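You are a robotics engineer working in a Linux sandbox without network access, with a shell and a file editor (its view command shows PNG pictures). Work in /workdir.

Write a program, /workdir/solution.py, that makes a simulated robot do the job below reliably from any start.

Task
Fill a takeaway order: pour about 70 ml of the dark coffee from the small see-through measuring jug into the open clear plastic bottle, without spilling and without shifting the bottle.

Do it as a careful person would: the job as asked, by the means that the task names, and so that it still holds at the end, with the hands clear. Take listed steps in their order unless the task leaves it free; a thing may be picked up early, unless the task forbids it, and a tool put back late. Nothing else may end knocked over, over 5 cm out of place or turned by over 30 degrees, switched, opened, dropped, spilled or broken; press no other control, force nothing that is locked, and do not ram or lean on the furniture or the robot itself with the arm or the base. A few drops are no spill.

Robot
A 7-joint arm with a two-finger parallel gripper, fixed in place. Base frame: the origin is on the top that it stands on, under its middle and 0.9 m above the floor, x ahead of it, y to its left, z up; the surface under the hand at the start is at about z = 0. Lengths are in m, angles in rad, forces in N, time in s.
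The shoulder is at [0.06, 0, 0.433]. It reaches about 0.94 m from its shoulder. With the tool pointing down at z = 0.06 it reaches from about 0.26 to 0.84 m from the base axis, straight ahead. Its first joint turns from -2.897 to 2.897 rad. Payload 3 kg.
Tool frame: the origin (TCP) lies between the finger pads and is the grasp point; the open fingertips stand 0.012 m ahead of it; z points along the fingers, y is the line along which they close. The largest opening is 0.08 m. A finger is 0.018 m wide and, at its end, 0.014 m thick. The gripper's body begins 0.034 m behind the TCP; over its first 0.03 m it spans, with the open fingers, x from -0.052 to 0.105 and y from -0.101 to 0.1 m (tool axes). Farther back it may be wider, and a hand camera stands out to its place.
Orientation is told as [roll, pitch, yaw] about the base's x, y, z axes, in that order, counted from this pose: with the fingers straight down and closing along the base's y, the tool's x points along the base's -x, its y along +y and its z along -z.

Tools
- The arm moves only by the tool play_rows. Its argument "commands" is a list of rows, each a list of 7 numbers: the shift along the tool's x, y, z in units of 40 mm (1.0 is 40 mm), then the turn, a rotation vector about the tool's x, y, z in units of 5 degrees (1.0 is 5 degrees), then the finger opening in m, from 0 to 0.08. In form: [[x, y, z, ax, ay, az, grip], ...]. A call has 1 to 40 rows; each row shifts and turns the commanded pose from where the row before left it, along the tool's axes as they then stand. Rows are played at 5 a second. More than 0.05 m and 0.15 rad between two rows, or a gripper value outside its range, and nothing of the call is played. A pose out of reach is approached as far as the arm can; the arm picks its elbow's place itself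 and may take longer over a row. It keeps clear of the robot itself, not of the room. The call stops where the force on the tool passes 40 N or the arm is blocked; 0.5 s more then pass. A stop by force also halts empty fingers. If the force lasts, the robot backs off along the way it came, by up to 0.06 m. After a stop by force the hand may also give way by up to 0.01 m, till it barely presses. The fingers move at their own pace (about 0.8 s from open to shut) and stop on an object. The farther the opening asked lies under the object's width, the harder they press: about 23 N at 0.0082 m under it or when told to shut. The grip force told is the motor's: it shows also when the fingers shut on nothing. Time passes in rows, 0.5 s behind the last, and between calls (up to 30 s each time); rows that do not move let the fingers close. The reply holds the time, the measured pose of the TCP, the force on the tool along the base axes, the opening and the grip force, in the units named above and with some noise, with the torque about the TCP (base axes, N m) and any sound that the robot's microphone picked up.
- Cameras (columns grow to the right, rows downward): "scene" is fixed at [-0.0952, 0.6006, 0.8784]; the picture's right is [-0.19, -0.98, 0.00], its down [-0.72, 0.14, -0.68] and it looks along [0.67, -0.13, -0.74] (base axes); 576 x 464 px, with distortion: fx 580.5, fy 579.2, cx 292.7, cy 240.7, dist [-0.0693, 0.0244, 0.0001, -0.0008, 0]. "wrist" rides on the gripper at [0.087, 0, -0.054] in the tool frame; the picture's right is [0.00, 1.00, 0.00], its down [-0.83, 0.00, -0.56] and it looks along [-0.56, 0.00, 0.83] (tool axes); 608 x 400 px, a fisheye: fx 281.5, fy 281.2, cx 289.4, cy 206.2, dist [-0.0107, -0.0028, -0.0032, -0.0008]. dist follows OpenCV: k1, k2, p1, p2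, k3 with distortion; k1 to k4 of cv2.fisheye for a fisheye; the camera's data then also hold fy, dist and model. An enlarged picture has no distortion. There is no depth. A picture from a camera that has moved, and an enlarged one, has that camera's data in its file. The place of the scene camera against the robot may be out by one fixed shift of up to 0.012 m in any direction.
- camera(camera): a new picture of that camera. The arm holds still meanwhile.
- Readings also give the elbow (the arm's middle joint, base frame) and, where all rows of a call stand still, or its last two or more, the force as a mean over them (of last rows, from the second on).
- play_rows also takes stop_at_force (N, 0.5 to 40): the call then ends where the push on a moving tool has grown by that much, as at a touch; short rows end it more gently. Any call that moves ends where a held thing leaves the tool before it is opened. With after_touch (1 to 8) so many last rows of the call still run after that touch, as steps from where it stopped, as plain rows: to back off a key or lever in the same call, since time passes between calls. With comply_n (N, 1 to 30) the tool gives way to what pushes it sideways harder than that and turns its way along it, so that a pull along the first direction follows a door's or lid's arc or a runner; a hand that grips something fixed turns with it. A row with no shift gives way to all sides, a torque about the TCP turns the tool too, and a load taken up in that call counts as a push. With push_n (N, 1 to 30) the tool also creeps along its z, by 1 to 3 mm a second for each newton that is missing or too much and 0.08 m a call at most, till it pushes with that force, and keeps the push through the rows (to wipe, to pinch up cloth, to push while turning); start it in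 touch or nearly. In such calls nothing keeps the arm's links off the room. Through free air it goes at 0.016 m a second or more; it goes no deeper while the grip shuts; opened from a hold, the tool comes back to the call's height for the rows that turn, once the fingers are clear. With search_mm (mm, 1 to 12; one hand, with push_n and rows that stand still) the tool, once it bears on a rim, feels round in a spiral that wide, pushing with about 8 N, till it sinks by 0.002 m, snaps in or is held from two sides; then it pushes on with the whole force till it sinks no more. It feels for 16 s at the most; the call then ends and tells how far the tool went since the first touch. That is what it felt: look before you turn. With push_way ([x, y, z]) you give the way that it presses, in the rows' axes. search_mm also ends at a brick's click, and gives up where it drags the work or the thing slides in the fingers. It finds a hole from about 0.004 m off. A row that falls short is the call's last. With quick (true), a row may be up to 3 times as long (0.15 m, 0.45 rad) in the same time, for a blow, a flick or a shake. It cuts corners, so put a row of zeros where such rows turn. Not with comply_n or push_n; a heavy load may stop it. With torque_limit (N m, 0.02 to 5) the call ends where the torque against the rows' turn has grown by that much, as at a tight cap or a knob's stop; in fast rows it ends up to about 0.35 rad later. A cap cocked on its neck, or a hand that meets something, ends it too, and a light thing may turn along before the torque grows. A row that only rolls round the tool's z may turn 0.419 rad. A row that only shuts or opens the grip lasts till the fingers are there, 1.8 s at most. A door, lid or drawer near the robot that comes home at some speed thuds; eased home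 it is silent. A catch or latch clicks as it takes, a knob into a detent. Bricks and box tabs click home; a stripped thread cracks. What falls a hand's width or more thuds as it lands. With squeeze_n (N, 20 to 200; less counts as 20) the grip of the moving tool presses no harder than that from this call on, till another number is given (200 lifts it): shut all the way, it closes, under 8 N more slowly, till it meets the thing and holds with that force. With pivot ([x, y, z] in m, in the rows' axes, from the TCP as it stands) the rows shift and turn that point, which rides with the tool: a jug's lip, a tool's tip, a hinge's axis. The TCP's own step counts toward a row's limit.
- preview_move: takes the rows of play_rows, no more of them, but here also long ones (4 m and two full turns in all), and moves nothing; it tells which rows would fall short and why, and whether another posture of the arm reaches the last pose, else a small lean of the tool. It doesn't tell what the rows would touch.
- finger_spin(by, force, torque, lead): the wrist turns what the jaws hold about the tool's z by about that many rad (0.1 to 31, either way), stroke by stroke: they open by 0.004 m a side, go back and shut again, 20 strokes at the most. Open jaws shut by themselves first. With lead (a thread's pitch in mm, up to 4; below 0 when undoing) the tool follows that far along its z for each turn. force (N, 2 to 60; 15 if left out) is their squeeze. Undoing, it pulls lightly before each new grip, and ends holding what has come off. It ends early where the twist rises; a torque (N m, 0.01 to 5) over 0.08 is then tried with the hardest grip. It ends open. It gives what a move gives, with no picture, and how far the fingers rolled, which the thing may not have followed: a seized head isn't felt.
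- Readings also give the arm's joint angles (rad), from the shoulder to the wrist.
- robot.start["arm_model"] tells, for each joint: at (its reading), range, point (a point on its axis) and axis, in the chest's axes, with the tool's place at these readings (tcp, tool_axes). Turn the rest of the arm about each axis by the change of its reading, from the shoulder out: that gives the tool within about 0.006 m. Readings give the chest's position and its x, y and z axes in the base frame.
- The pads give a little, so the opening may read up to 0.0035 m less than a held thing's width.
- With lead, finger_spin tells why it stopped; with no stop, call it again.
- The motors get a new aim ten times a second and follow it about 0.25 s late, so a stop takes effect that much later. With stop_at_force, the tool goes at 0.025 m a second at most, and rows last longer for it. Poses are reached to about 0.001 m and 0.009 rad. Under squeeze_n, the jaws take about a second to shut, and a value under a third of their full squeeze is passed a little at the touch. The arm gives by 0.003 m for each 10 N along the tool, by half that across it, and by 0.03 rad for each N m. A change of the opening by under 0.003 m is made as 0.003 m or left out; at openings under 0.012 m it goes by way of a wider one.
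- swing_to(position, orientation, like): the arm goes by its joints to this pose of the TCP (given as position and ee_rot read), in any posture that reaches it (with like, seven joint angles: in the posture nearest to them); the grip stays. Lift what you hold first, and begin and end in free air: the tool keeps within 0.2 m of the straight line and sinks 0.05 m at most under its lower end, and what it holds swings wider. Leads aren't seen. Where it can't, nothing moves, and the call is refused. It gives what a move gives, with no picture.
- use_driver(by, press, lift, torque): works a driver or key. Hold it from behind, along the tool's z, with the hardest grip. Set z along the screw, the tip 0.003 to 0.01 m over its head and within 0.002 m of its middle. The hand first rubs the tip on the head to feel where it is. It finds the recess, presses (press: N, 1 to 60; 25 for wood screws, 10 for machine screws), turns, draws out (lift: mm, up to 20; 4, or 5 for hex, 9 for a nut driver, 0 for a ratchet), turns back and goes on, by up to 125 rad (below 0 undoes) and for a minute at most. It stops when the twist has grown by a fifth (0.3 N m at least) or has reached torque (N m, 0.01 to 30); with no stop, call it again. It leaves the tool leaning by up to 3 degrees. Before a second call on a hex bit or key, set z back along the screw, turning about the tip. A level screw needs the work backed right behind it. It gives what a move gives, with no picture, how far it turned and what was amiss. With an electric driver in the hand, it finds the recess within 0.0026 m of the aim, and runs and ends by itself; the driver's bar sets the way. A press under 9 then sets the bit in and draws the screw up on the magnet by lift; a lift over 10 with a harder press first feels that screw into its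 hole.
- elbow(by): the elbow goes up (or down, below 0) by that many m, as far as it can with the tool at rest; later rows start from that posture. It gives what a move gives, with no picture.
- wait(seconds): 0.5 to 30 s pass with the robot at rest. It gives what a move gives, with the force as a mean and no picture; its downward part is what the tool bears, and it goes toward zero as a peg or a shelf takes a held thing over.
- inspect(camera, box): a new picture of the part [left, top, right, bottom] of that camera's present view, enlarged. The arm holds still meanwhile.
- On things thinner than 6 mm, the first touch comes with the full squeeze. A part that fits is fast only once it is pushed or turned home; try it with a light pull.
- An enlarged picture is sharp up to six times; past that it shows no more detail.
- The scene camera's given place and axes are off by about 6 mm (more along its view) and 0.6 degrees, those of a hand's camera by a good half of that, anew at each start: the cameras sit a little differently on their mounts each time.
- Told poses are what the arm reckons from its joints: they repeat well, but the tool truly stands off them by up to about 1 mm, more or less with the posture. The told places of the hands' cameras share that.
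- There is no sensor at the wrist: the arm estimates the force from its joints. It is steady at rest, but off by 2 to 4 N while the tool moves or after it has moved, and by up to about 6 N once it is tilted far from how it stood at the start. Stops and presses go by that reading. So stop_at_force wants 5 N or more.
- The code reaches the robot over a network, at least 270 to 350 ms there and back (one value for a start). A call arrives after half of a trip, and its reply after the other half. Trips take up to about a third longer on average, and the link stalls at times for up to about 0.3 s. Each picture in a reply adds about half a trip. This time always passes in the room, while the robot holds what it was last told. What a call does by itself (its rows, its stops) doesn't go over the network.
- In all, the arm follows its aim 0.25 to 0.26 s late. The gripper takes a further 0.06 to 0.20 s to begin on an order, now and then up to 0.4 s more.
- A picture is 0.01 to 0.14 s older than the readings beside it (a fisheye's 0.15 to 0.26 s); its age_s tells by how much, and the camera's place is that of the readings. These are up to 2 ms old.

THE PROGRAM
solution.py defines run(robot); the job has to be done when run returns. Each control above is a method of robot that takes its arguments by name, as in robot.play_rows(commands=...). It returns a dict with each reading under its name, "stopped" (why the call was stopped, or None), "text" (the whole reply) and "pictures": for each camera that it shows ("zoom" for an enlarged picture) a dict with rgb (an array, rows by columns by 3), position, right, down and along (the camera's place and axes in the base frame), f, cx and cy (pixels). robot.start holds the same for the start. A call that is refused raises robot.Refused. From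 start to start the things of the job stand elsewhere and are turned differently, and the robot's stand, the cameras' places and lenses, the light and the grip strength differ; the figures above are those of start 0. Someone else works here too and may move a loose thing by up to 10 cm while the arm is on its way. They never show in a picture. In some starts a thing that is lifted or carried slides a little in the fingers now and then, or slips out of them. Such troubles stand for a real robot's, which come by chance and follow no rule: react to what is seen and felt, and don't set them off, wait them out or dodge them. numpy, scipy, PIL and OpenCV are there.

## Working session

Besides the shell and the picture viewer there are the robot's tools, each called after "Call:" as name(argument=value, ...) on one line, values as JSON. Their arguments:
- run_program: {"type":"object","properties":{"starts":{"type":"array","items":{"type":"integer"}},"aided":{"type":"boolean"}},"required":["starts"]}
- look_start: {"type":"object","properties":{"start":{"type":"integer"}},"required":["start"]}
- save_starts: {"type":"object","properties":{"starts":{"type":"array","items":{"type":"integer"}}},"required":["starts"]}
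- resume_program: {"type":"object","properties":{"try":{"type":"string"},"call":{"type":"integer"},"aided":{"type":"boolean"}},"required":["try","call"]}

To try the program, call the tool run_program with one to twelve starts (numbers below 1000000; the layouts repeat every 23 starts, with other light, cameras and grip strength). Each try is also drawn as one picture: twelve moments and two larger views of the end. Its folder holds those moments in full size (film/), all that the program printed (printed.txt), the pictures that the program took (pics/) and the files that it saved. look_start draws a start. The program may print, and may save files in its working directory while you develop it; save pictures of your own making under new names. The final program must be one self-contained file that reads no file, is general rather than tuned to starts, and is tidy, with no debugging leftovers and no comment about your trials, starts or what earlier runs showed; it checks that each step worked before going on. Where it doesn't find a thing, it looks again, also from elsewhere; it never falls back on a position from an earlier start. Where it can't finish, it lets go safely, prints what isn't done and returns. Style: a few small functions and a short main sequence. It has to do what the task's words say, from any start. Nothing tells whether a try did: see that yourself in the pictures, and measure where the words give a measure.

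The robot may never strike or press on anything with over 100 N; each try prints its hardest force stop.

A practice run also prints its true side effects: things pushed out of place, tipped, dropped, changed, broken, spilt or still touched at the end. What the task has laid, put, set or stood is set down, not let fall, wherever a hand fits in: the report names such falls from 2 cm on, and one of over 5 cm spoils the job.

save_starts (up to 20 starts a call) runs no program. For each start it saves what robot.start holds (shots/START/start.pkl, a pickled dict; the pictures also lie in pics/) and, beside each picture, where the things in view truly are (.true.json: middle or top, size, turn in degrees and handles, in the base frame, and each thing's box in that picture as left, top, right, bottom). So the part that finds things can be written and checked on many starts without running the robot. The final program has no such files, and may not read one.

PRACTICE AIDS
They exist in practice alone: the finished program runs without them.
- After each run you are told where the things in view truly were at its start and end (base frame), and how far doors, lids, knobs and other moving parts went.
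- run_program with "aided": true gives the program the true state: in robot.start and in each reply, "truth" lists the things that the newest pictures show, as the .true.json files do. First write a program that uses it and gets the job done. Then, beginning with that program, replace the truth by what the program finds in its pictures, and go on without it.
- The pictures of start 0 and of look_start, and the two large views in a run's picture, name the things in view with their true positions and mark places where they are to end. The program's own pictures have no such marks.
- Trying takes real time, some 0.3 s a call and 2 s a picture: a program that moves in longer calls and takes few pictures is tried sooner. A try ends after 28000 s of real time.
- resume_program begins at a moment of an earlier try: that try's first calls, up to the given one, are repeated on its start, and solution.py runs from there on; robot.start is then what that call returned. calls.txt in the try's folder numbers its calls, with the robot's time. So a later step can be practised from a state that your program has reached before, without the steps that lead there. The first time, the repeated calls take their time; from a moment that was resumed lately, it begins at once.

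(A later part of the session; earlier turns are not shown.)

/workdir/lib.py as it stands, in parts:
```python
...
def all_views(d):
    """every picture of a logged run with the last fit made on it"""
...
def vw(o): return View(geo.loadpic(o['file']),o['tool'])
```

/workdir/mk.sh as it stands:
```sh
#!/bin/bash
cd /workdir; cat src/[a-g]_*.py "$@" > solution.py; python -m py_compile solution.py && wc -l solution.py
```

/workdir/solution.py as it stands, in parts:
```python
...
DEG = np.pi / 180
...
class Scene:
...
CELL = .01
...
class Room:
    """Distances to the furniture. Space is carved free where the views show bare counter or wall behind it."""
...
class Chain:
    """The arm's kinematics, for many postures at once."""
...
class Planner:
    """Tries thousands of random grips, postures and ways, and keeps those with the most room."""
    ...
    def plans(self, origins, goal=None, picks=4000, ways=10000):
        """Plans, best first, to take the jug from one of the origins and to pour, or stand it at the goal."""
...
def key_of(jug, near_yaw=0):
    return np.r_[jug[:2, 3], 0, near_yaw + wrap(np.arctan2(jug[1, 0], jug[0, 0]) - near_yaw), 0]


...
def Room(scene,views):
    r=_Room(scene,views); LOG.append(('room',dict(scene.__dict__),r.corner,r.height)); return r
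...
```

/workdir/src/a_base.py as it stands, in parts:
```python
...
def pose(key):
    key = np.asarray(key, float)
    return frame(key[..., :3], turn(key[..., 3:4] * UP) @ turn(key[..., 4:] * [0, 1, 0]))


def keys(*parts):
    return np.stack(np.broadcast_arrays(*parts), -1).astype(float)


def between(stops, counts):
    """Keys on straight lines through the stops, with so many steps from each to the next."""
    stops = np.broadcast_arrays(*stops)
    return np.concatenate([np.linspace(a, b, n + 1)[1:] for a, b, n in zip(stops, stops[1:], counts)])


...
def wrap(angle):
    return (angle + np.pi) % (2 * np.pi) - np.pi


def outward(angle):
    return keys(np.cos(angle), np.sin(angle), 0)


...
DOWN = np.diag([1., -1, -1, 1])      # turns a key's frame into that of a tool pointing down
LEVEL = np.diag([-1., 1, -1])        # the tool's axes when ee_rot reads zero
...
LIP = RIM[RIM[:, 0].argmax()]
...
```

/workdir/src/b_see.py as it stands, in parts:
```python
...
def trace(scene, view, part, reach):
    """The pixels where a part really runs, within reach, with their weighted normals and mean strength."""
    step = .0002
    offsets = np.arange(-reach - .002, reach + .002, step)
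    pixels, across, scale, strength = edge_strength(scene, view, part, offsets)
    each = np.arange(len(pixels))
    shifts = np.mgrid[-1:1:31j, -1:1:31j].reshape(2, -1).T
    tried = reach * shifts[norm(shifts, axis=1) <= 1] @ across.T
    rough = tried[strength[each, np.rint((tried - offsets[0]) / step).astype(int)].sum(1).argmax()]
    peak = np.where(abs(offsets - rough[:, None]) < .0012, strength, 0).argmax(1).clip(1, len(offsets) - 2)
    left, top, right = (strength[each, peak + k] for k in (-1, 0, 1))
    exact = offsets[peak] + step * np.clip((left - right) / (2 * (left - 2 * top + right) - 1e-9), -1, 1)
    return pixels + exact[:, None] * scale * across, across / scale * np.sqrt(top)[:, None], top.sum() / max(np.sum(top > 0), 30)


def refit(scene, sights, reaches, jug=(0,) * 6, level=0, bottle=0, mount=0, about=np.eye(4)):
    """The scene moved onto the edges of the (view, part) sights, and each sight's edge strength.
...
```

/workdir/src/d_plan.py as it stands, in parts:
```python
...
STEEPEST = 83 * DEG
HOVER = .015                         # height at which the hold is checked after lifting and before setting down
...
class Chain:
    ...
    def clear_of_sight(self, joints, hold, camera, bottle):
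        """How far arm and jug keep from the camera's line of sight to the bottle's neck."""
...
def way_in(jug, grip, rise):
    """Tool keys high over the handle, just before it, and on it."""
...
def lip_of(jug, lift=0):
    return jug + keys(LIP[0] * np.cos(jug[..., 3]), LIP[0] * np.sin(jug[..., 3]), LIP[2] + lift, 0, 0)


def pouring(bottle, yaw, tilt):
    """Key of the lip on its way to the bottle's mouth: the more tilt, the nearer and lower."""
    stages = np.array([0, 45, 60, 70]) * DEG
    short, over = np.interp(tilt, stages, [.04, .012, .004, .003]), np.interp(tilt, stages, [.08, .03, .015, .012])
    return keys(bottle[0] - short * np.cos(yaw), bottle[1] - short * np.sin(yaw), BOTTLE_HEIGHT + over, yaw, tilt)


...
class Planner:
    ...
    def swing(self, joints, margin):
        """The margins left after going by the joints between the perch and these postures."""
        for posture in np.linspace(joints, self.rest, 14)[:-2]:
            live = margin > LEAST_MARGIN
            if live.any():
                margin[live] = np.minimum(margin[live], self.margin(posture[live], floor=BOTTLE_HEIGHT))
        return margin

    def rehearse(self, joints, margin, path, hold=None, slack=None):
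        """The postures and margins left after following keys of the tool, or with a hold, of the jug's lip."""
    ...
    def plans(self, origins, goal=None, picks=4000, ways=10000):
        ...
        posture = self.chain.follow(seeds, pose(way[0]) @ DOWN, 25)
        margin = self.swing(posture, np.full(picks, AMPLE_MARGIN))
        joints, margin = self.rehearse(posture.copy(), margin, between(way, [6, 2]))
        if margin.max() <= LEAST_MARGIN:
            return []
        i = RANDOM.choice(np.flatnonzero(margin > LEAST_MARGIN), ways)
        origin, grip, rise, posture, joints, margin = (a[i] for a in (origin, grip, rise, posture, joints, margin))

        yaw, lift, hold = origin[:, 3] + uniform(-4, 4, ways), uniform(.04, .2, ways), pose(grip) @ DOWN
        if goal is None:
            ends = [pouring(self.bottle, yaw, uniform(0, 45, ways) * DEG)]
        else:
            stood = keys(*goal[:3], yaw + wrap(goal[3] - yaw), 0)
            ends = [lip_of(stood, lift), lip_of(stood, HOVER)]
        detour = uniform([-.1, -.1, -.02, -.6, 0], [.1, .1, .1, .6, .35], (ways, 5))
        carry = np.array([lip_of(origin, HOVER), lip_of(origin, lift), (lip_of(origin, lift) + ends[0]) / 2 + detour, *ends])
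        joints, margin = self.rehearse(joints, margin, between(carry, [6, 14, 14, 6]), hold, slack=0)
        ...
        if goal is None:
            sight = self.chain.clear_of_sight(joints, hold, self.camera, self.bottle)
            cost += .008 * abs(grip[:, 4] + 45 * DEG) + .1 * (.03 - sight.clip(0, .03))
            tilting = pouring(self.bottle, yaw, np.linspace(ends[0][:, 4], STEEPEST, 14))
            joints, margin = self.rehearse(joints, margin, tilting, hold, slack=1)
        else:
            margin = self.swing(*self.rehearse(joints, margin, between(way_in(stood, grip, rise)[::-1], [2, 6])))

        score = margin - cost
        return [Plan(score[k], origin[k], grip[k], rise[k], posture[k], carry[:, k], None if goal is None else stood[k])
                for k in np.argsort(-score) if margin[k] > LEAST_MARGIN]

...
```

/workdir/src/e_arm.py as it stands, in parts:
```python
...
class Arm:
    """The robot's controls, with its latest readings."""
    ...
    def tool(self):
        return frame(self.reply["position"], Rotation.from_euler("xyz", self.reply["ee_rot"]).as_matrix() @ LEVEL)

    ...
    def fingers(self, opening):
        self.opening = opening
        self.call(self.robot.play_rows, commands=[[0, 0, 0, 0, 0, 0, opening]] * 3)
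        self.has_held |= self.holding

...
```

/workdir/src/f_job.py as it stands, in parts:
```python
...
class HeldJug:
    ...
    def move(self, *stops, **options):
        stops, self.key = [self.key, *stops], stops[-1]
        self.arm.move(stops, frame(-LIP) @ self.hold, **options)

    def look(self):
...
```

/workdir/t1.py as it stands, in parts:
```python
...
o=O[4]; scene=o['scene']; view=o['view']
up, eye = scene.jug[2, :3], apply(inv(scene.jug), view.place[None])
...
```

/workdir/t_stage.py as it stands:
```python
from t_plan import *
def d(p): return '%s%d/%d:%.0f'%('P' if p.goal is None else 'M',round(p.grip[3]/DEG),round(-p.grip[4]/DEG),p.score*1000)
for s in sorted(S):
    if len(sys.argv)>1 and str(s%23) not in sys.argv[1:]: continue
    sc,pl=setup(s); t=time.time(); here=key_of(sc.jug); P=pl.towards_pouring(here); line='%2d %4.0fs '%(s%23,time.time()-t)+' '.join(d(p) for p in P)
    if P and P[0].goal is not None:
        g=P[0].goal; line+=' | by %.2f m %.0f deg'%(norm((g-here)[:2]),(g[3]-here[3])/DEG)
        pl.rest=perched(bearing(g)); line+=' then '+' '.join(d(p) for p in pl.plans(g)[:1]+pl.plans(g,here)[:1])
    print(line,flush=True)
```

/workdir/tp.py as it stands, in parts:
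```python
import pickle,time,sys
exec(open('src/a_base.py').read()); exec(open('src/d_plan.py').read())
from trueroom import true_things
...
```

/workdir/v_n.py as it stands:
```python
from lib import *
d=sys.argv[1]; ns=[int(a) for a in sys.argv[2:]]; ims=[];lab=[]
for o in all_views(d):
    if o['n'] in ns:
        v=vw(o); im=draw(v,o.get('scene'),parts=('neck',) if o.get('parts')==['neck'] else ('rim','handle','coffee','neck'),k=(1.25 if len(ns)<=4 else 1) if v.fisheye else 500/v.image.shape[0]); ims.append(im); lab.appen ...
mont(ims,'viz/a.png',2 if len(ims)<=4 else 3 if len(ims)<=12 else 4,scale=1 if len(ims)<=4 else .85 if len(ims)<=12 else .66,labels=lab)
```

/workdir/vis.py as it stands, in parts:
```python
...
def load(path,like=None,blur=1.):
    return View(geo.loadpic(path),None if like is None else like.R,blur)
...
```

```bash
cd /workdir; for d in runs/019_*; do python showlog.py $d; done
```

```text
PLAN [  0. -10.] goal None lift 0.20
     neck q0.83 [292.4 733. ]
#37 t59.1 tilt 0.0/0.3/0 ml 102.0 q0.77 0.95 [-0.4 -0.2  0.7] [-0.   0.5  0.1] w9.9 dJ [-1. -2. -0.]
     neck q0.82 [292.4 732.9]
PLAN [  0. -45.] goal None lift 0.15
     neck q0.61 [461.3 529.9]
#37 t62.1 tilt 0.0/0.3/0 ml 124.2 q0.69 0.96 [-1.7 -3.6 -1.2] [-1.9  0.6  2.1] w9.7 dJ [ 1.  1. -1.]
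     neck q0.84 [458.9 534.7]
#39 t62.1 tilt 0.0/0.2/0 ml 124.0 q0.68 0.96 [-1.7 -3.6 -1.1] [-1.8  0.6  2. ] w9.7 dJ [ 1.  1. -1.]
PLAN [  0. -45.] goal None lift 0.11
     neck q0.61 [461.1 530. ]
#83 t139.1 tilt 0.0/0.2/0 ml 125.5 q0.72 0.96 [-1.5 -3.7 -0.5] [-2.2  0.3  2.1] w9.5 dJ [ 1. -0. -1.]
     neck q0.84 [458.9 534.6]
#85 t139.1 tilt 0.0/0.1/0 ml 124.4 q0.72 0.95 [-1.4 -3.6 -0.6] [-2.1  0.2  2.1] w9.5 dJ [ 0. -0. -1.]
PLAN [  0. -45.] goal None lift 0.05
     neck q0.61 [461.2 529.9]
#129 t214.1 tilt 0.0/0.4/0 ml 123.9 q0.71 0.96 [-0.9  2.  -0.4] [ 0.5  0.4 -0.7] w9.7 dJ [ 0. -1. -0.]
     neck q0.85 [458.9 534.6]
#131 t214.1 tilt 0.0/0.4/0 ml 124.2 q0.70 0.96 [-0.7  2.  -0.5] [ 0.5  0.4 -0.7] w9.7 dJ [ 0. -1. -0.]
PLAN [  0. -45.] goal None lift 0.05
     neck q0.61 [461.1 529.9]
#175 t289.1 tilt 0.0/0.4/0 ml 124.5 q0.70 0.96 [-1.6  1.9  0. ] [ 0.7  0.4 -1.4] w9.5 dJ [ 1. -1. -1.]
     neck q0.84 [458.9 534.7]
#177 t289.1 tilt 0.0/0.3/0 ml 124.0 q0.71 0.95 [-1.4  1.8  0. ] [ 0.8  0.3 -1.3] w9.5 dJ [ 1. -1. -1.]
PLAN [  0. -45.] goal None lift 0.14
     neck q0.61 [461.1 529.9]
#221 t367.3 tilt 0.0/0.4/0 ml 123.6 q0.71 0.96 [-1.5  2.3 -0.3] [ 1.1  0.2 -0.9] w9.5 dJ [ 0. -1. -0.]
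     neck q0.84 [458.9 534.7]
#223 t367.3 tilt 0.0/0.4/0 ml 124.0 q0.70 0.96 [-1.5  2.2 -0.2] [ 1.1  0.2 -0.8] w9.5 dJ [ 1. -1. -0.]
PLAN [  0. -45.] goal None lift 0.09
     neck q0.61 [461.2 530. ]
#267 t445.2 tilt 0.0/0.1/0 ml 124.0 q0.70 0.96 [-1.1 -5.2 -0.4] [-3.6  0.7  3.5] w9.7 dJ [ 1.  1. -1.]
     neck q0.85 [458.9 534.7]
#269 t445.2 tilt 0.0/0.1/0 ml 123.6 q0.70 0.96 [-1.1 -5.1 -0.4] [-3.5  0.7  3.5] w9.7 dJ [ 1.  1. -1.]
PLAN [  0. -45.] goal None lift 0.07
     neck q0.62 [461. 530.]
#313 t523.1 tilt 0.0/0.1/0 ml 124.0 q0.71 0.96 [-1.6 -4.3  0.1] [-3.3  0.2  3.4] w9.7 dJ [ 1.  1. -1.]
     neck q0.85 [458.9 534.6]
#315 t523.1 tilt 0.0/0.2/0 ml 124.1 q0.71 0.96 [-1.7 -4.2  0.1] [-3.2  0.2  3.4] w9.7 dJ [ 1.  1. -1.]
PLAN [  0. -45.] goal None lift 0.07
     neck q0.62 [461.5 529.8]
#359 t599.5 tilt 0.0/0.3/0 ml 124.7 q0.70 0.96 [-1.4  1.3 -1.1] [-0.   0.3 -0.5] w9.7 dJ [ 0. -0. -1.]
     neck q0.84 [458.8 534.6]
#361 t599.5 tilt 0.0/0.3/0 ml 124.5 q0.71 0.96 [-1.4  1.3 -1.1] [ 0.1  0.2 -0.5] w9.7 dJ [ 0. -0. -1.]
PLAN [  0. -45.] goal None lift 0.19
     neck q0.61 [460.9 529.8]
#405 t674.9 tilt 0.0/0.1/0 ml 124.3 q0.73 0.95 [-1.9 -2.9  0.2] [-2.4  0.2  2.1] w9.7 dJ [ 1. -0. -0.]
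     neck q0.84 [458.8 534.7]
#407 t674.9 tilt 0.0/0.1/0 ml 124.3 q0.73 0.95 [-1.9 -2.7  0.2] [-2.3  0.2  2. ] w9.7 dJ [ 1. -0. -0.]
PLAN [  0. -45.] goal None lift 0.10
     neck q0.61 [460.8 529.7]
#451 t750.4 tilt 0.0/0.2/0 ml 124.3 q0.71 0.96 [-0.9 -3.4 -0.4] [-2.3  0.6  2.3] w9.7 dJ [ 1.  1. -1.]
     neck q0.84 [458.9 534.7]
#453 t750.4 tilt 0.0/0.1/0 ml 124.1 q0.71 0.96 [-0.4 -3.3 -0.7] [-2.3  0.5  2.3] w9.7 dJ [ 1.  0. -0.]Traceback (most recent call last):
  File "/workdir/showlog.py", line 19, in <module>
    if __name__=='__main__': show(sys.argv[1],len(sys.argv)>2,int(sys.argv[2]) if len(sys.argv)>2 else 1e9)
                             ~~~~^^^^^^^^^^^^^^^^^^^^^^^^^^^^^^^^^^^^^^^^^^^^^^^^^^^^^^^^^^^^^^^^^^^^^^^^^^
  File "/workdir/showlog.py", line 18, in show
    print('#%d t%.1f tilt %.1f/%.1f/%s ml %.1f q%.2f %.2f'%(n,e[4],e[1][4]/DEG,np.arccos(sc.jug[2,2].clip(-1,1))/DEG,j.get('tilt'),e[3],*q[:2]),E[:3,3]*1000,rotvec(E[:3,:3])/DEG,'w%.1f'%(last['grip_width']*1000),'dJ',((apply(sc.jug,np.array([[-.016,0,.061]]))[0]-j['centre'])*1000).round() if j else '')
          ~~~~~~~~~~~~~~~~~~~~~~~~~~~~~~~~~~~~~~~~~~~~~~~~^~~~~~~~~~~~~~~~~~~~~~~~~~~~~~~~~~~~~~~~~~~~~~~~~~~~~~~~~~~~~~~~~~~~~~~~~~~~~~~~~~~~~
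TypeError: not enough arguments for format string
```

```bash
cd /workdir && sed -i "s/\*q\[:2\])/*np.r_[q,0][:2])/" showlog.py && python showlog.py runs/019_start70 100; python v_n.py runs/019_start70 30 32 35 37; cp viz/a.png viz/b.png;  python v_n.py runs/019_start73 24 30 32 35 37 265
```

```text
PLAN [  0. -10.] goal None lift 0.20
     neck q0.83 [292.4 733. ]
     #25 play_rows t43.5 p[275. 418. 503.] F[0.3 1.3 0.4] w0.0241 ff0 
     #26 swing_to t45.8 p[309. 515. 469.] F[ 0.  -0.8  0.4] w0.0241 ff0 
     #27 swing_to t47.5 p[334. 601. 398.] F[-0.1  0.   1.3] w0.0241 ff0 
     #28 swing_to t49.0 p[350. 662. 297.] F[ 0.9 -0.5  0.6] w0.0241 ff0 
     #31 play_rows t52.4 p[348. 663. 138.] F[-0.7 -0.5  1.4] w0.0241 ff0 
     #33 play_rows t55.0 p[349. 655.  99.] F[0.2 0.6 1.4] w0.0241 ff0 
     #34 play_rows t56.8 p[349. 655.  99.] F[0.3 0.6 1. ] w0.0099 ff27 
     #36 play_rows t59.1 p[350. 655. 114.] F[ 1.1 -0.1 -2.7] w0.0099 ff27 
#37 t59.1 tilt 0.0/0.3/0 ml 102.0 q0.77 0.95 [-0.4 -0.2  0.7] [-0.   0.5  0.1] w9.9 dJ [-1. -2. -0.]
     neck q0.82 [292.4 732.9]
     #39 play_rows t62.5 p[351. 656. 268.] F[ 0.6 -0.4  0.1] w0.0000 ff21 stopped in row 7: the held thing left the tool; the commanded pose is now the measured one
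#39 t62.5 tilt 0.0/0.0/86 ml 102.0 q0.82 0.00 [-0.4 -0.2  0.7] [-0.   0.5  0.1] w0.0 dJ [-469. -633.   26.]
#39 t62.5 tilt 0.0/0.0/86 ml 102.0 q0.82 0.00 [-0.4 -0.2  0.7] [-0.   0.5  0.1] w0.0 dJ [-469. -633.   26.]
     #40 play_rows t64.3 p[351. 656. 268.] F[ 0.2 -0.4  0.8] w0.0241 ff0 
     #41 swing_to t66.0 p[323. 602. 378.] F[ 0.2  1.6 -0.6] w0.0241 ff0 
     #42 swing_to t67.6 p[290. 522. 460.] F[-0.6  0.1  0.3] w0.0241 ff0 
     #43 swing_to t69.9 p[250. 430. 502.] F[ 0.8 -0.5  0.6] w0.0241 ff0 
     #44 play_rows t72.0 p[250. 430. 502.] F[ 0.8 -0.5  0.7] w0.0796 ff0 
     #45 swing_to t74.3 p[507. 145. 503.] F[-0.6  1.4  1.1] w0.0796 ff0 
     #47 swing_to t77.3 p[440. 276. 502.] F[ 0.6 -0.2 -0.1] w0.0796 ff0 
     #49 swing_to t79.8 p[336. 380. 502.] F[ 0.9 -1.2 -0.3] w0.0796 ff0 
     #51 swing_to t82.2 p[205. 446. 503.] F[ 1.1 -0.6  0.4] w0.0796 ff0 
     #53 swing_to t85.3 p[ 61. 470. 502.] F[ 0.9 -0.1  0.4] w0.0796 ff0 
     #55 swing_to t90.9 p[ 507. -145.  503.] F[ 0.1  1.5 -0.5] w0.0796 ff0 
     #57 swing_to t94.0 p[530.  -1. 503.] F[ 0.1 -0.5  0.1] w0.0796 ff0 
     #59 swing_to t99.8 p[-85. 447. 503.] F[1.4 0.5 0.7] w0.0796 ff0 
     #61 swing_to t104.3 p[466. 237. 503.] F[-0.5  1.4  0.4] w0.0796 ff0 
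     #64 swing_to t110.5 p[ 583. -116.  500.] F[-0.5  1.  -0.1] w0.0796 ff0 
     #67 swing_to t113.0 p[589. -93. 501.] F[-0.6 -0.9 -0.6] w0.0796 ff0 the force on the tool passed its limit at 49 N (the readings are from after the stop); the commanded pose is now the measured one
```

View /workdir/viz/b.png

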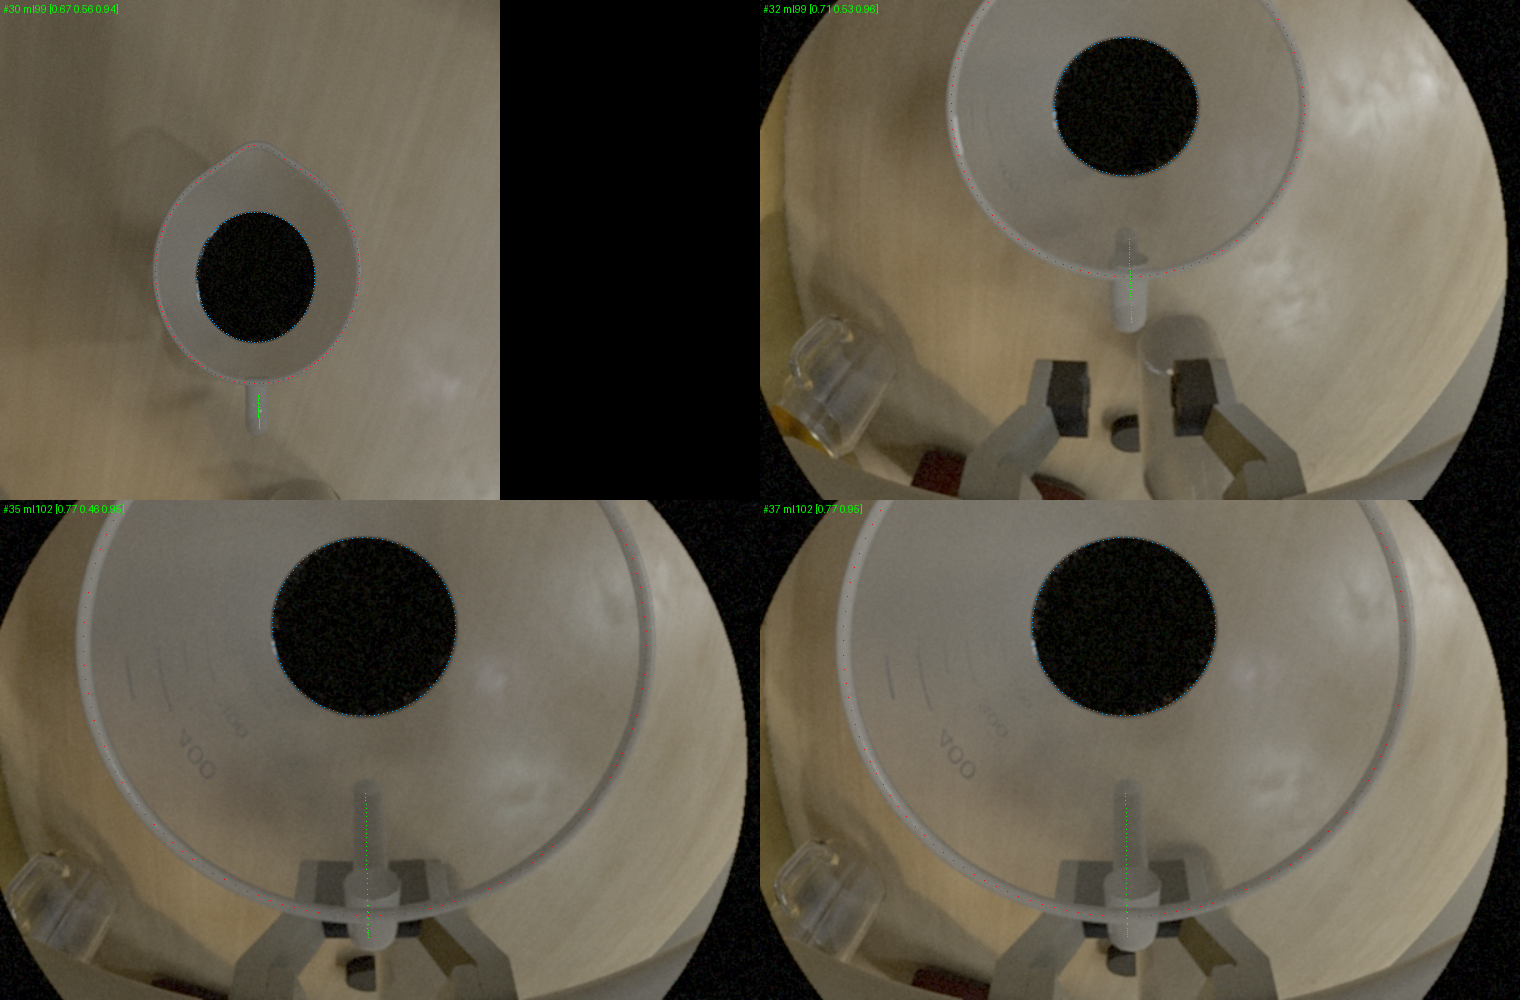

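View /workdir/viz/a.png

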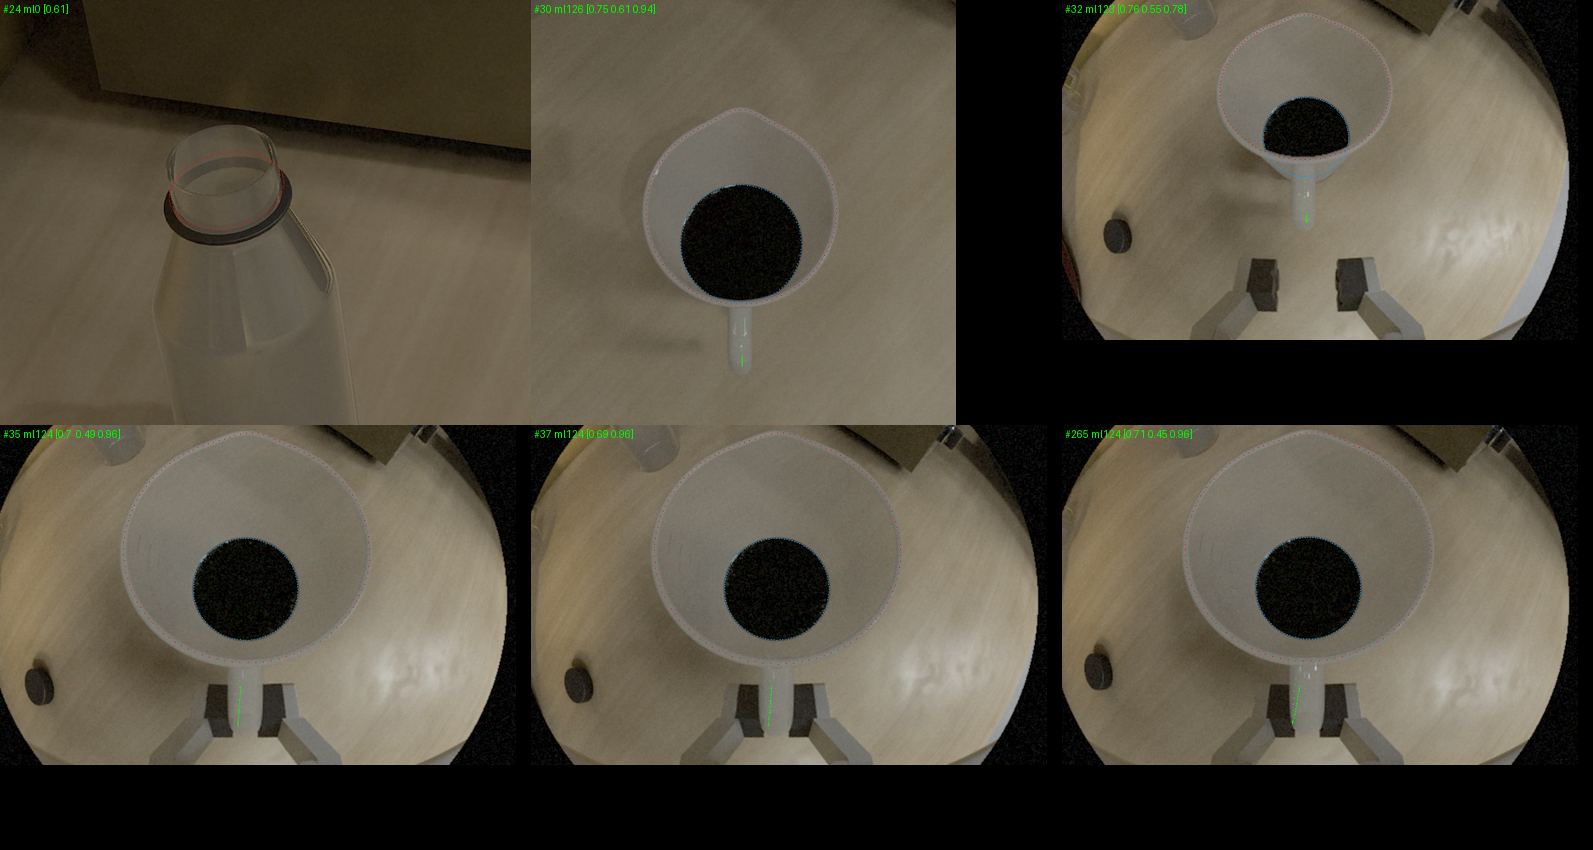

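```bash
cd /workdir && sed -n 34,40p runs/019_start70/calls.txt; cat > x_lift.py <<'EOF'
def run(robot):
    r=robot.start
    r=robot.play_rows(commands=[[0,0,0,0,0,0,0]])
    R=Rotation.from_euler("xyz", r["ee_rot"]).as_matrix() @ LEVEL
    for k in range(12):
        d=R.T@[0,0,.005]/.04
        r=robot.play_rows(commands=[[*d,0,0,0,0]]*2)
        j=[t for t in r['truth'] if 'jug' in t['name']]
        print(r['time_s'],r['position'][2],r['grip_width'],r['force'][2],[(t['centre'],t['tilt']) for t in j],r['stopped'])
        if r['stopped']: break
EOF
./mk.sh x_lift.py
```

```text
34 56.8 s play_rows
35 57.2 s camera
36 59.1 s play_rows
37 59.4 s camera
38 60.1 s inspect
39 62.5 s play_rows
40 64.3 s play_rows
876 solution.py
```

Call:
resume_program(try="019_start70", call=38, aided=true)

```text
start 70: the program ran to its end; ended at 73 s after 10 calls; force stops 0; side effects: none; picture: runs/020_start70/film.png
truly, at the start (base frame, m): measuring jug middle [0.366, 0.607, 0.061], turned 106.0 degrees; takeaway bottle middle [0.288, 0.738, 0.084], turned -118.0 degrees; waffle iron lid middle [0.361, 0.232, 0.227], turned to -0.0 degrees (shut 0.0, open 86.0); pastry brush middle [0.587, 0.293, 0.319], turned 12.0 degrees; butter lump middle [0.547, 0.229, 0.31], turned -90.0 degrees; steel dish middle [0.552, 0.252, 0.3], turned -90.0 degrees; waffle iron middle [0.392, 0.232, 0.14], turned -90.0 degrees; waffle heat dial middle [0.182, 0.331, 0.064], turned to 0.0 degrees (shut 0.0, open 210.0)
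truly, at the end (base frame, m): measuring jug middle [0.344, 0.672, 0.061], turned 103.0 degrees; takeaway bottle middle [0.288, 0.738, 0.084], turned -118.0 degrees; bottle cap middle [0.29, 0.84, 0.008], turned -90.0 degrees; jar lid middle [0.55, 0.84, 0.126], turned -90.0 degrees; jar mug middle [0.55, 0.822, 0.065], turned -90.0 degrees; waffle heat dial middle [0.182, 0.331, 0.064], turned to 0.0 degrees (shut 0.0, open 210.0); blender middle [0.391, 1.057, 0.206], turned -90.0 degrees; waffle iron lid middle [0.361, 0.232, 0.227], turned to -0.0 degrees (shut 0.0, open 86.0); waffle iron middle [0.392, 0.232, 0.14], turned -90.0 degrees; pastry brush middle [0.587, 0.293, 0.319], turned 12.0 degrees; blender hood middle [0.389, 1.057, 0.395], turned to -0.0 degrees (shut 0.0, open 98.0)
truly, parts that move: waffle iron lid turns from 0 (shut) to 86 (open) degrees: -0 at the start, -0 to -0 on the way, -0 at the end; waffle heat dial turns from 0 (shut) to 210 (open) degrees: 0 at the start, 0 to 0 on the way, 0 at the end; blender speed dial turns from 0 (shut) to 120 (open) degrees: 0 at the start, 0 to 0 on the way, 0 at the end; frothing disc turns from 0 (shut) to 360 (open) degrees: 0 at the start, 0 to 0 on the way, 0 at the end; blender hood turns from 0 (shut) to 98 (open) degrees: -0 at the start, -0 to -0 on the way, -0 at the end; drive coupling turns from 0 (shut) to 360 (open) degrees: 0 at the start, 0 to 0 on the way, 0 at the end; pulse key slides from 0 (shut) to 2 (open) mm: -0 at the start, -0 to -0 on the way, -0 at the end
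62.5 0.1243 0.0099 -2.3 [([0.365, 0.608, 0.086], 0)] None
63.7 0.1336 0.0099 -2.0 [([0.365, 0.608, 0.095], 0)] None
64.9 0.1445 0.0099 -3.2 [([0.365, 0.608, 0.106], 0)] None
66.2 0.1543 0.0099 -2.1 [([0.364, 0.608, 0.116], 0)] None
67.4 0.1645 0.0099 -2.8 [([0.364, 0.609, 0.126], 0)] None
68.6 0.1737 0.0099 -2.7 [([0.365, 0.609, 0.136], 0)] None
69.9 0.1843 0.0099 -2.1 [([0.365, 0.609, 0.146], 0)] None
71.1 0.1939 0.0099 -3.1 [([0.365, 0.609, 0.156], 0)] None
72.4 0.2037 0.0 -0.5 [([0.344, 0.672, 0.061], 0)] stopped in row 2: the held thing left the tool; the commanded pose is now the measured one
```

```bash
cd /workdir && cat > t_hook.py <<'EOF'
from lib import *
import lib
L=pickle.load(open('runs/019_start70/log.pkl','rb')); e=[e for e in L if e[0]=='room'][0]
sc=Scene(**e[1]); room=Room.__new__(Room); room.corner=e[2]; room.distance=CELL*(ndi.distance_transform_edt(np.arange(90)>=e[3][...,None])-.5)
st=pickle.load(open('shots/1/start.pkl','rb')); pl=Planner(Chain(st),np.zeros(3),room,sc); here=key_of(sc.jug)
for side in(-60,-52,52,60):
  for lean in (35,50,65,80):
    lib.GRIPS=np.array([[-.069,0,.094,side*DEG,-lean*DEG]]); P=pl.plans(here,here,picks=500,ways=500)
    print(side,lean,P and (round(P[0].score+.03*(side*DEG)**2,3),P[0].posture.round(3).tolist(),round(P[0].rise,3)))
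print(here.tolist(),sc.bottle.tolist(),sc.mount.round(5).tolist(),sc.level)
EOF
python t_hook.py; grep -n "start" runs/011_start13/solution.py | head
```

```text
-60 35 []
-60 50 []
-60 65 []
-60 80 []
-52 35 []
-52 50 []
-52 65 []
-52 80 []
52 35 []
52 50 []
52 65 []
52 80 []
60 35 []
60 50 []
60 65 []
60 80 []
[0.3704152694117461, 0.5917267055399181, 0.0, -1.2853677223638669, 0.0] [0.2891839034149492, 0.7379261535655828, 0.0] [-0.00146, -0.00075, 0.00347, -0.00117, -0.00493, 0.0135] 0.03175237512456757
49:    def __init__(s,robot): s.robot=robot; s.r=robot.start; s.grip=.08
89:    arm=Arm(robot); st=robot.start; fix=np.array([1.5,.7,4.0,-1.1,-9.9,-.8])/1000
```

```bash
cd /workdir && cat >> t_hook.py <<'EOF'
print('rim')
for phi,s in((90,-90),(-90,90),(140,-90),(-140,90)):
    p=phi*DEG; lib.GRIPS=np.array([[.0414*np.cos(p),.0414*np.sin(p),.108,p+s*DEG,0]]); P=pl.plans(here,here,picks=500,ways=500)
    print(phi,s,P and (round(P[0].score+.03*(p+s*DEG)**2,3),P[0].posture.round(3).tolist(),round(P[0].rise,3)))
EOF
python t_hook.py | tail -5; sed -n 22,34p runs/019_start70/calls.txt
```

```text
rim
90 -90 (np.float64(0.029), [0.758, 0.637, 0.352, 1.57, -0.25, 0.979, -0.67], np.float64(0.138))
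-90 90 (np.float64(0.029), [1.773, 0.641, -0.709, 1.839, 0.539, 0.863, -1.056], np.float64(0.098))
140 -90 (np.float64(0.028), [0.605, 0.842, 0.627, 1.503, -0.555, 0.98, -1.342], np.float64(0.083))
-140 90 (np.float64(0.029), [1.121, 0.494, 0.033, 1.678, -0.019, 0.97, 0.176], np.float64(0.168))
22 30.3 s inspect
23 35.7 s swing_to
24 41.4 s inspect
25 43.5 s play_rows
26 45.8 s swing_to
27 47.5 s swing_to
28 49.0 s swing_to
29 49.4 s preview_move
30 49.7 s inspect
31 52.4 s play_rows
32 52.7 s camera
33 55.0 s play_rows
34 56.8 s play_rows
```

```bash
cd /workdir && python - <<'EOF'
import pickle
st=pickle.load(open('shots/1/start.pkl','rb'))
import numpy as np
m={k:(np.asarray(v).tolist()) for k,v in st['arm_model'].items() if k in('at','range','point','axis','tcp','tool_axes')}
open('x_model.py','w').write('START0=%r\n'%{'arm_model':m,'chest position':list(st['chest position'])})
EOF
cat > x_lift.py <<'EOF'
def run(robot):
    arm=Arm.__new__(Arm); arm.robot,arm.opening,arm.has_held=robot,.024,False; arm.chain=Chain(START0)
    arm.fingers(.024)
    here=np.array([0.3704, 0.5917, 0.0, -1.2854, 0.0]); p=-140*DEG
    grip=np.array([.0414*np.cos(p),.0414*np.sin(p),.108,p+90*DEG,0])
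    arm.swing([1.121, 0.494, 0.033, 1.678, -0.019, 0.97, 0.176],3)
    way=way_in(here,grip,.168); arm.move(way[:2]); arm.move(way[1:],pace=.4); arm.fingers(0); arm.look()
    R=arm.tool[:3,:3]
    for k in range(20):
        d=R.T@[0,0,.005]/.04
        r=robot.play_rows(commands=[[*d,0,0,0,0]]*2)
        j=[t for t in r['truth'] if 'jug' in t['name']]
        print(r['time_s'],r['position'][2],r['grip_width'],r['force'][2],[(t['centre'],t['tilt']) for t in j],r['stopped'])
        if r['stopped']: break
    arm.look()
EOF
./mk.sh x_model.py x_lift.py
```

```text
882 solution.py
```

Call:
resume_program(try="019_start70", call=24, aided=true)

```text
start 70: the program ran to its end; ended at 81 s after 29 calls; force stops 0; side effects: spilled 7 ml or g; jug is still touched; something was spilt; picture: runs/021_start70/film.png
truly, at the start (base frame, m): measuring jug middle [0.366, 0.607, 0.061], turned 106.0 degrees; takeaway bottle middle [0.288, 0.738, 0.084], turned -118.0 degrees; waffle iron lid middle [0.361, 0.232, 0.227], turned to -0.0 degrees (shut 0.0, open 86.0); pastry brush middle [0.587, 0.293, 0.319], turned 12.0 degrees; butter lump middle [0.547, 0.229, 0.31], turned -90.0 degrees; steel dish middle [0.552, 0.252, 0.3], turned -90.0 degrees; waffle iron middle [0.392, 0.232, 0.14], turned -90.0 degrees; waffle heat dial middle [0.182, 0.331, 0.064], turned to 0.0 degrees (shut 0.0, open 210.0)
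truly, at the end (base frame, m): measuring jug middle [0.364, 0.608, 0.249], turned 105.0 degrees; takeaway bottle middle [0.288, 0.738, 0.084], turned -118.0 degrees; jar lid middle [0.55, 0.84, 0.126], turned -90.0 degrees; bottle cap middle [0.29, 0.84, 0.008], turned -90.0 degrees; waffle iron lid middle [0.361, 0.232, 0.227], turned to -0.0 degrees (shut 0.0, open 86.0); jar mug middle [0.55, 0.822, 0.065], turned -90.0 degrees; waffle heat dial middle [0.182, 0.331, 0.064], turned to 0.0 degrees (shut 0.0, open 210.0); blender speed dial middle [0.3, 1.021, 0.166], turned to 0.0 degrees (shut 0.0, open 120.0); waffle iron middle [0.392, 0.232, 0.14], turned -90.0 degrees
truly, parts that move: waffle iron lid turns from 0 (shut) to 86 (open) degrees: -0 at the start, -0 to -0 on the way, -0 at the end; waffle heat dial turns from 0 (shut) to 210 (open) degrees: 0 at the start, 0 to 0 on the way, 0 at the end; blender speed dial turns from 0 (shut) to 120 (open) degrees: 0 at the start, 0 to 0 on the way, 0 at the end; drive coupling turns from 0 (shut) to 360 (open) degrees: 0 at the start, 0 to 0 on the way, 0 at the end
57.0 0.117 0.0044 -1.9 [([0.36, 0.61, 0.069], 4)] None
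58.2 0.1278 0.0044 -1.6 [([0.361, 0.61, 0.079], 4)] None
59.4 0.1378 0.0044 -3.2 [([0.361, 0.609, 0.09], 4)] None
60.7 0.1476 0.0044 -1.6 [([0.361, 0.61, 0.099], 4)] None
61.9 0.1575 0.0044 -2.1 [([0.361, 0.609, 0.109], 4)] None
63.2 0.1679 0.0044 -2.5 [([0.362, 0.609, 0.119], 4)] None
64.4 0.177 0.0044 -1.8 [([0.362, 0.609, 0.129], 4)] None
65.7 0.1875 0.0044 -2.3 [([0.361, 0.609, 0.139], 4)] None
66.9 0.1978 0.0044 -1.5 [([0.362, 0.609, 0.149], 4)] None
68.1 0.2078 0.0109 -1.6 [([0.348, 0.618, 0.147], 22)] None
69.3 0.2183 0.0044 -2.1 [([0.362, 0.609, 0.159], 4)] None
70.6 0.2273 0.0044 -1.6 [([0.362, 0.609, 0.168], 4)] None
71.9 0.2374 0.0044 -2.7 [([0.363, 0.609, 0.178], 4)] None
73.1 0.2485 0.0044 -2.9 [([0.362, 0.608, 0.189], 4)] None
74.3 0.2583 0.0044 -2.0 [([0.363, 0.608, 0.199], 4)] None
75.5 0.268 0.0044 -1.6 [([0.363, 0.608, 0.209], 4)] None
76.8 0.2786 0.0044 -3.3 [([0.363, 0.609, 0.219], 4)] None
78.0 0.2879 0.0044 -2.2 [([0.363, 0.608, 0.229], 4)] None
79.2 0.2982 0.0044 -2.4 [([0.363, 0.608, 0.239], 4)] None
80.5 0.3076 0.0044 -1.7 [([0.364, 0.608, 0.248], 4)] None
```

```bash
cd /workdir && python - <<'EOF'
def sub(f,a,b):
    s=open(f).read(); assert s.count(a)==1,(f,a,s.count(a)); open(f,'w').write(s.replace(a,b))
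sub('src/b_see.py','''    rough = tried[strength[each, np.rint((tried - offsets[0]) / step).astype(int)].sum(1).argmax()]
''','''    nearby = ndi.maximum_filter1d(strength, 1 + 2 * int(reach / 30 / step + .3))
    rough = tried[nearby[each, np.rint((tried - offsets[0]) / step).astype(int)].sum(1).argmax()]
''')
f='src/d_plan.py'
sub(f,"np.interp(tilt, stages, [.04, .012, .004, .003]), np.interp(tilt, stages, [.08, .03, .015, .012])","np.interp(tilt, stages, [.06, .012, .004, .003]), np.interp(tilt, stages, [.05, .03, .015, .012])")
s=open(f).read(); a=s.index("        yaw, lift, hold = origin"); b=s.index("        score = margin - cost")
s=s[:a]+'''        yaw, lift, hold = origin[:, 3] + uniform(-4, 4, ways), .02 + .18 * uniform(0, 1, ways) ** 2, pose(grip) @ DOWN
        if goal is None:
            last = pouring(self.bottle, yaw, uniform(0, 35, ways) * DEG)
            across = keys(*pouring(self.bottle, yaw, 0).T[:2], LIP[2] + lift, yaw, uniform(0, 1, ways) * last[:, 4])
        else:
            stood = keys(*goal[:3], yaw + wrap(goal[3] - yaw), 0)
            across, last = lip_of(stood, lift), lip_of(stood, HOVER)
        detour = uniform([-.1, -.1, 0, -.6, 0], [.1, .1, .1, .6, .35], (ways, 5)) * uniform(0, 1, (ways, 1))
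        carry = np.array([lip_of(origin, HOVER), lip_of(origin, lift), (lip_of(origin, lift) + across) / 2 + detour, across, last])
        joints, margin = self.rehearse(joints, margin, between(carry, [6, 14, 14, 6]), hold, slack=0)
        cost = .001 * (abs(posture - self.rest).max(1) + abs(joints - posture).max(1) + norm(detour, axis=1))
        cost += .03 * grip[:, 3] ** 2 + .05 * (carry[1:4, :, 2].mean(0) - carry[0, :, 2]) + .004 * carry[2:4, :, 4].sum(0)
        if goal is None:
            sight = self.chain.clear_of_sight(joints, hold, self.camera, self.bottle)
            cost += .008 * abs(grip[:, 4] + 45 * DEG) + .1 * (.03 - sight.clip(0, .03))
            joints, margin = self.rehearse(joints, margin, pouring(self.bottle, yaw, np.linspace(last[:, 4], STEEPEST, 14)), hold, slack=1)
        else:
            margin = self.swing(*self.rehearse(joints, margin, between(way_in(stood, grip, rise)[::-1], [2, 6])))

'''+s[b:]
open(f,'w').write(s)
s=open('t_stage.py').read()
s=s.replace("""round(-p.grip[4]/DEG),p.score*1000)""","""round(-p.grip[4]/DEG),p.score*1000)+'(h%.0f)'%(100*(p.carry[1:4,2].max()-.121))""")
open('t_stage.py','w').write(s)
EOF
python t_stage.py > /tmp/stage.txt & cat > t_neck.py <<'EOF'
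from lib import *
for d,n in (('runs/019_start73',24),('runs/019_start70',24),('runs/018_start105',26)):
    O=[o for o in all_views(d) if o.get('parts')==['neck']]; o=O[0]; v=vw(o); true=O[-1]['scene'].bottle; rng=np.random.default_rng(0); res=[]
    for k in range(12):
        s,q=refit(Scene(np.eye(4),true+[*rng.uniform(-.016,.016,2),0],np.zeros(6)),[(v,'neck')],(.025,.008,.002),bottle=.03); res.append('%.2f/%.1f'%(q[0],1000*norm(s.bottle-true)))
    print(*res); res=[]
    for k in range(12):
        a=rng.uniform(0,7); p=true+rng.uniform(.012,.06)*outward(a); s,q=refit(Scene(np.eye(4),p,np.zeros(6)),[(v,'neck')],(.004,.002,.002),bottle=.03); res.append('%.2f/%.1f'%(q[0],1000*norm(s.bottle-p)))
    print(' wrong',*res)
EOF
python t_neck.py; wait; cat /tmp/stage.txt
```

```text
0.83/0.0 0.56/23.9 0.83/0.0 0.83/0.0 0.83/0.0 0.83/0.0 0.83/0.0 0.83/0.0 0.83/0.0 0.83/0.0 0.83/0.0 0.83/0.0
 wrong 0.41/6.0 0.20/2.8 0.43/6.1 0.45/2.9 0.26/4.0 0.46/6.0 0.37/3.0 0.32/9.1 0.41/3.5 0.41/1.4 0.24/4.2 0.33/5.8
0.83/0.0 0.81/0.0 0.83/0.0 0.83/0.0 0.83/0.0 0.83/0.0 0.83/0.0 0.83/0.0 0.83/0.0 0.83/0.0 0.83/0.1 0.83/0.0
 wrong 0.35/3.1 0.19/2.7 0.30/3.9 0.33/4.6 0.20/5.3 0.31/8.7 0.23/3.9 0.27/6.5 0.33/5.9 0.33/4.7 0.26/5.3 0.32/5.8
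0.68/0.1 0.68/0.1 0.57/5.2 0.68/0.1 0.68/0.1 0.68/0.1 0.68/0.1 0.68/0.1 0.68/0.1 0.68/0.1 0.68/0.1 0.68/0.1
 wrong 0.37/9.0 0.28/7.6 0.32/8.5 0.30/6.8 0.26/1.8 0.41/7.1 0.37/0.7 0.35/6.8 0.42/7.9 0.40/8.8 0.40/6.8 0.38/7.7
 0    3s P28/50:10(h8)
 1   30s M0/0:27(h2) M0/0:28(h2) P0/10:2(h19) M0/0:10(h5) M0/0:26(h4) M0/0:26(h6) | by 0.09 m 61 deg then P0/65:21(h4) M0/0:26(h5)
 2    3s P0/45:10(h5)
 3    5s 
 4    4s P0/45:27(h4)
 5    4s P0/20:23(h2)
 6    6s 
 7   28s M0/0:14(h2) M0/0:15(h2) M0/0:13(h2) M0/0:9(h5) M0/10:-6(h9) P-52/65:-20(h2) | by 0.05 m -70 deg then P28/50:17(h8) M0/0:19(h4)
 8    3s P0/65:10(h3)
 9    3s P0/20:11(h13)
10   21s P-52/50:-19(h4) M-52/50:-15(h2) M-52/50:-16(h2) M-52/50:-20(h9)
11    4s P0/10:14(h4)
12    3s P-28/35:16(h2)
13    4s P0/55:23(h4)
14   29s M0/32:26(h2) M0/10:26(h2) P-52/65:-6(h3) M0/32:25(h8) M0/10:26(h2) M0/10:24(h2) | by 0.03 m -114 deg then P28/65:9(h12) M0/0:26(h3)
15    5s P0/10:14(h18)
16   24s M0/0:9(h3) M0/0:8(h4) M0/0:6(h2) M0/0:5(h7) P0/0:-1(h3) M0/0:3(h6) | by 0.10 m 24 deg then P0/20:23(h2) M0/0:13(h2)
17    4s P0/32:24(h4)
18   32s M0/0:17(h2) M0/0:16(h2) M0/0:15(h2) M0/0:14(h3) M0/0:17(h2) P0/20:-6(h3) | by 0.08 m 59 deg then P0/45:24(h3) M0/0:18(h2)
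19   27s M0/10:25(h2) M0/45:27(h2) M0/20:28(h2) P28/35:1(h22) M0/10:28(h2) M0/0:18(h8) | by 0.12 m 176 deg then P0/65:20(h4) M0/20:25(h4)
20   22s M0/0:16(h5) M0/0:9(h2) M0/0:4(h2) M0/10:4(h2) M0/10:2(h2) | by 0.17 m 226 deg then P28/50:19(h2) M0/0:10(h10)
21    4s P0/55:23(h5)
22    6s 
```

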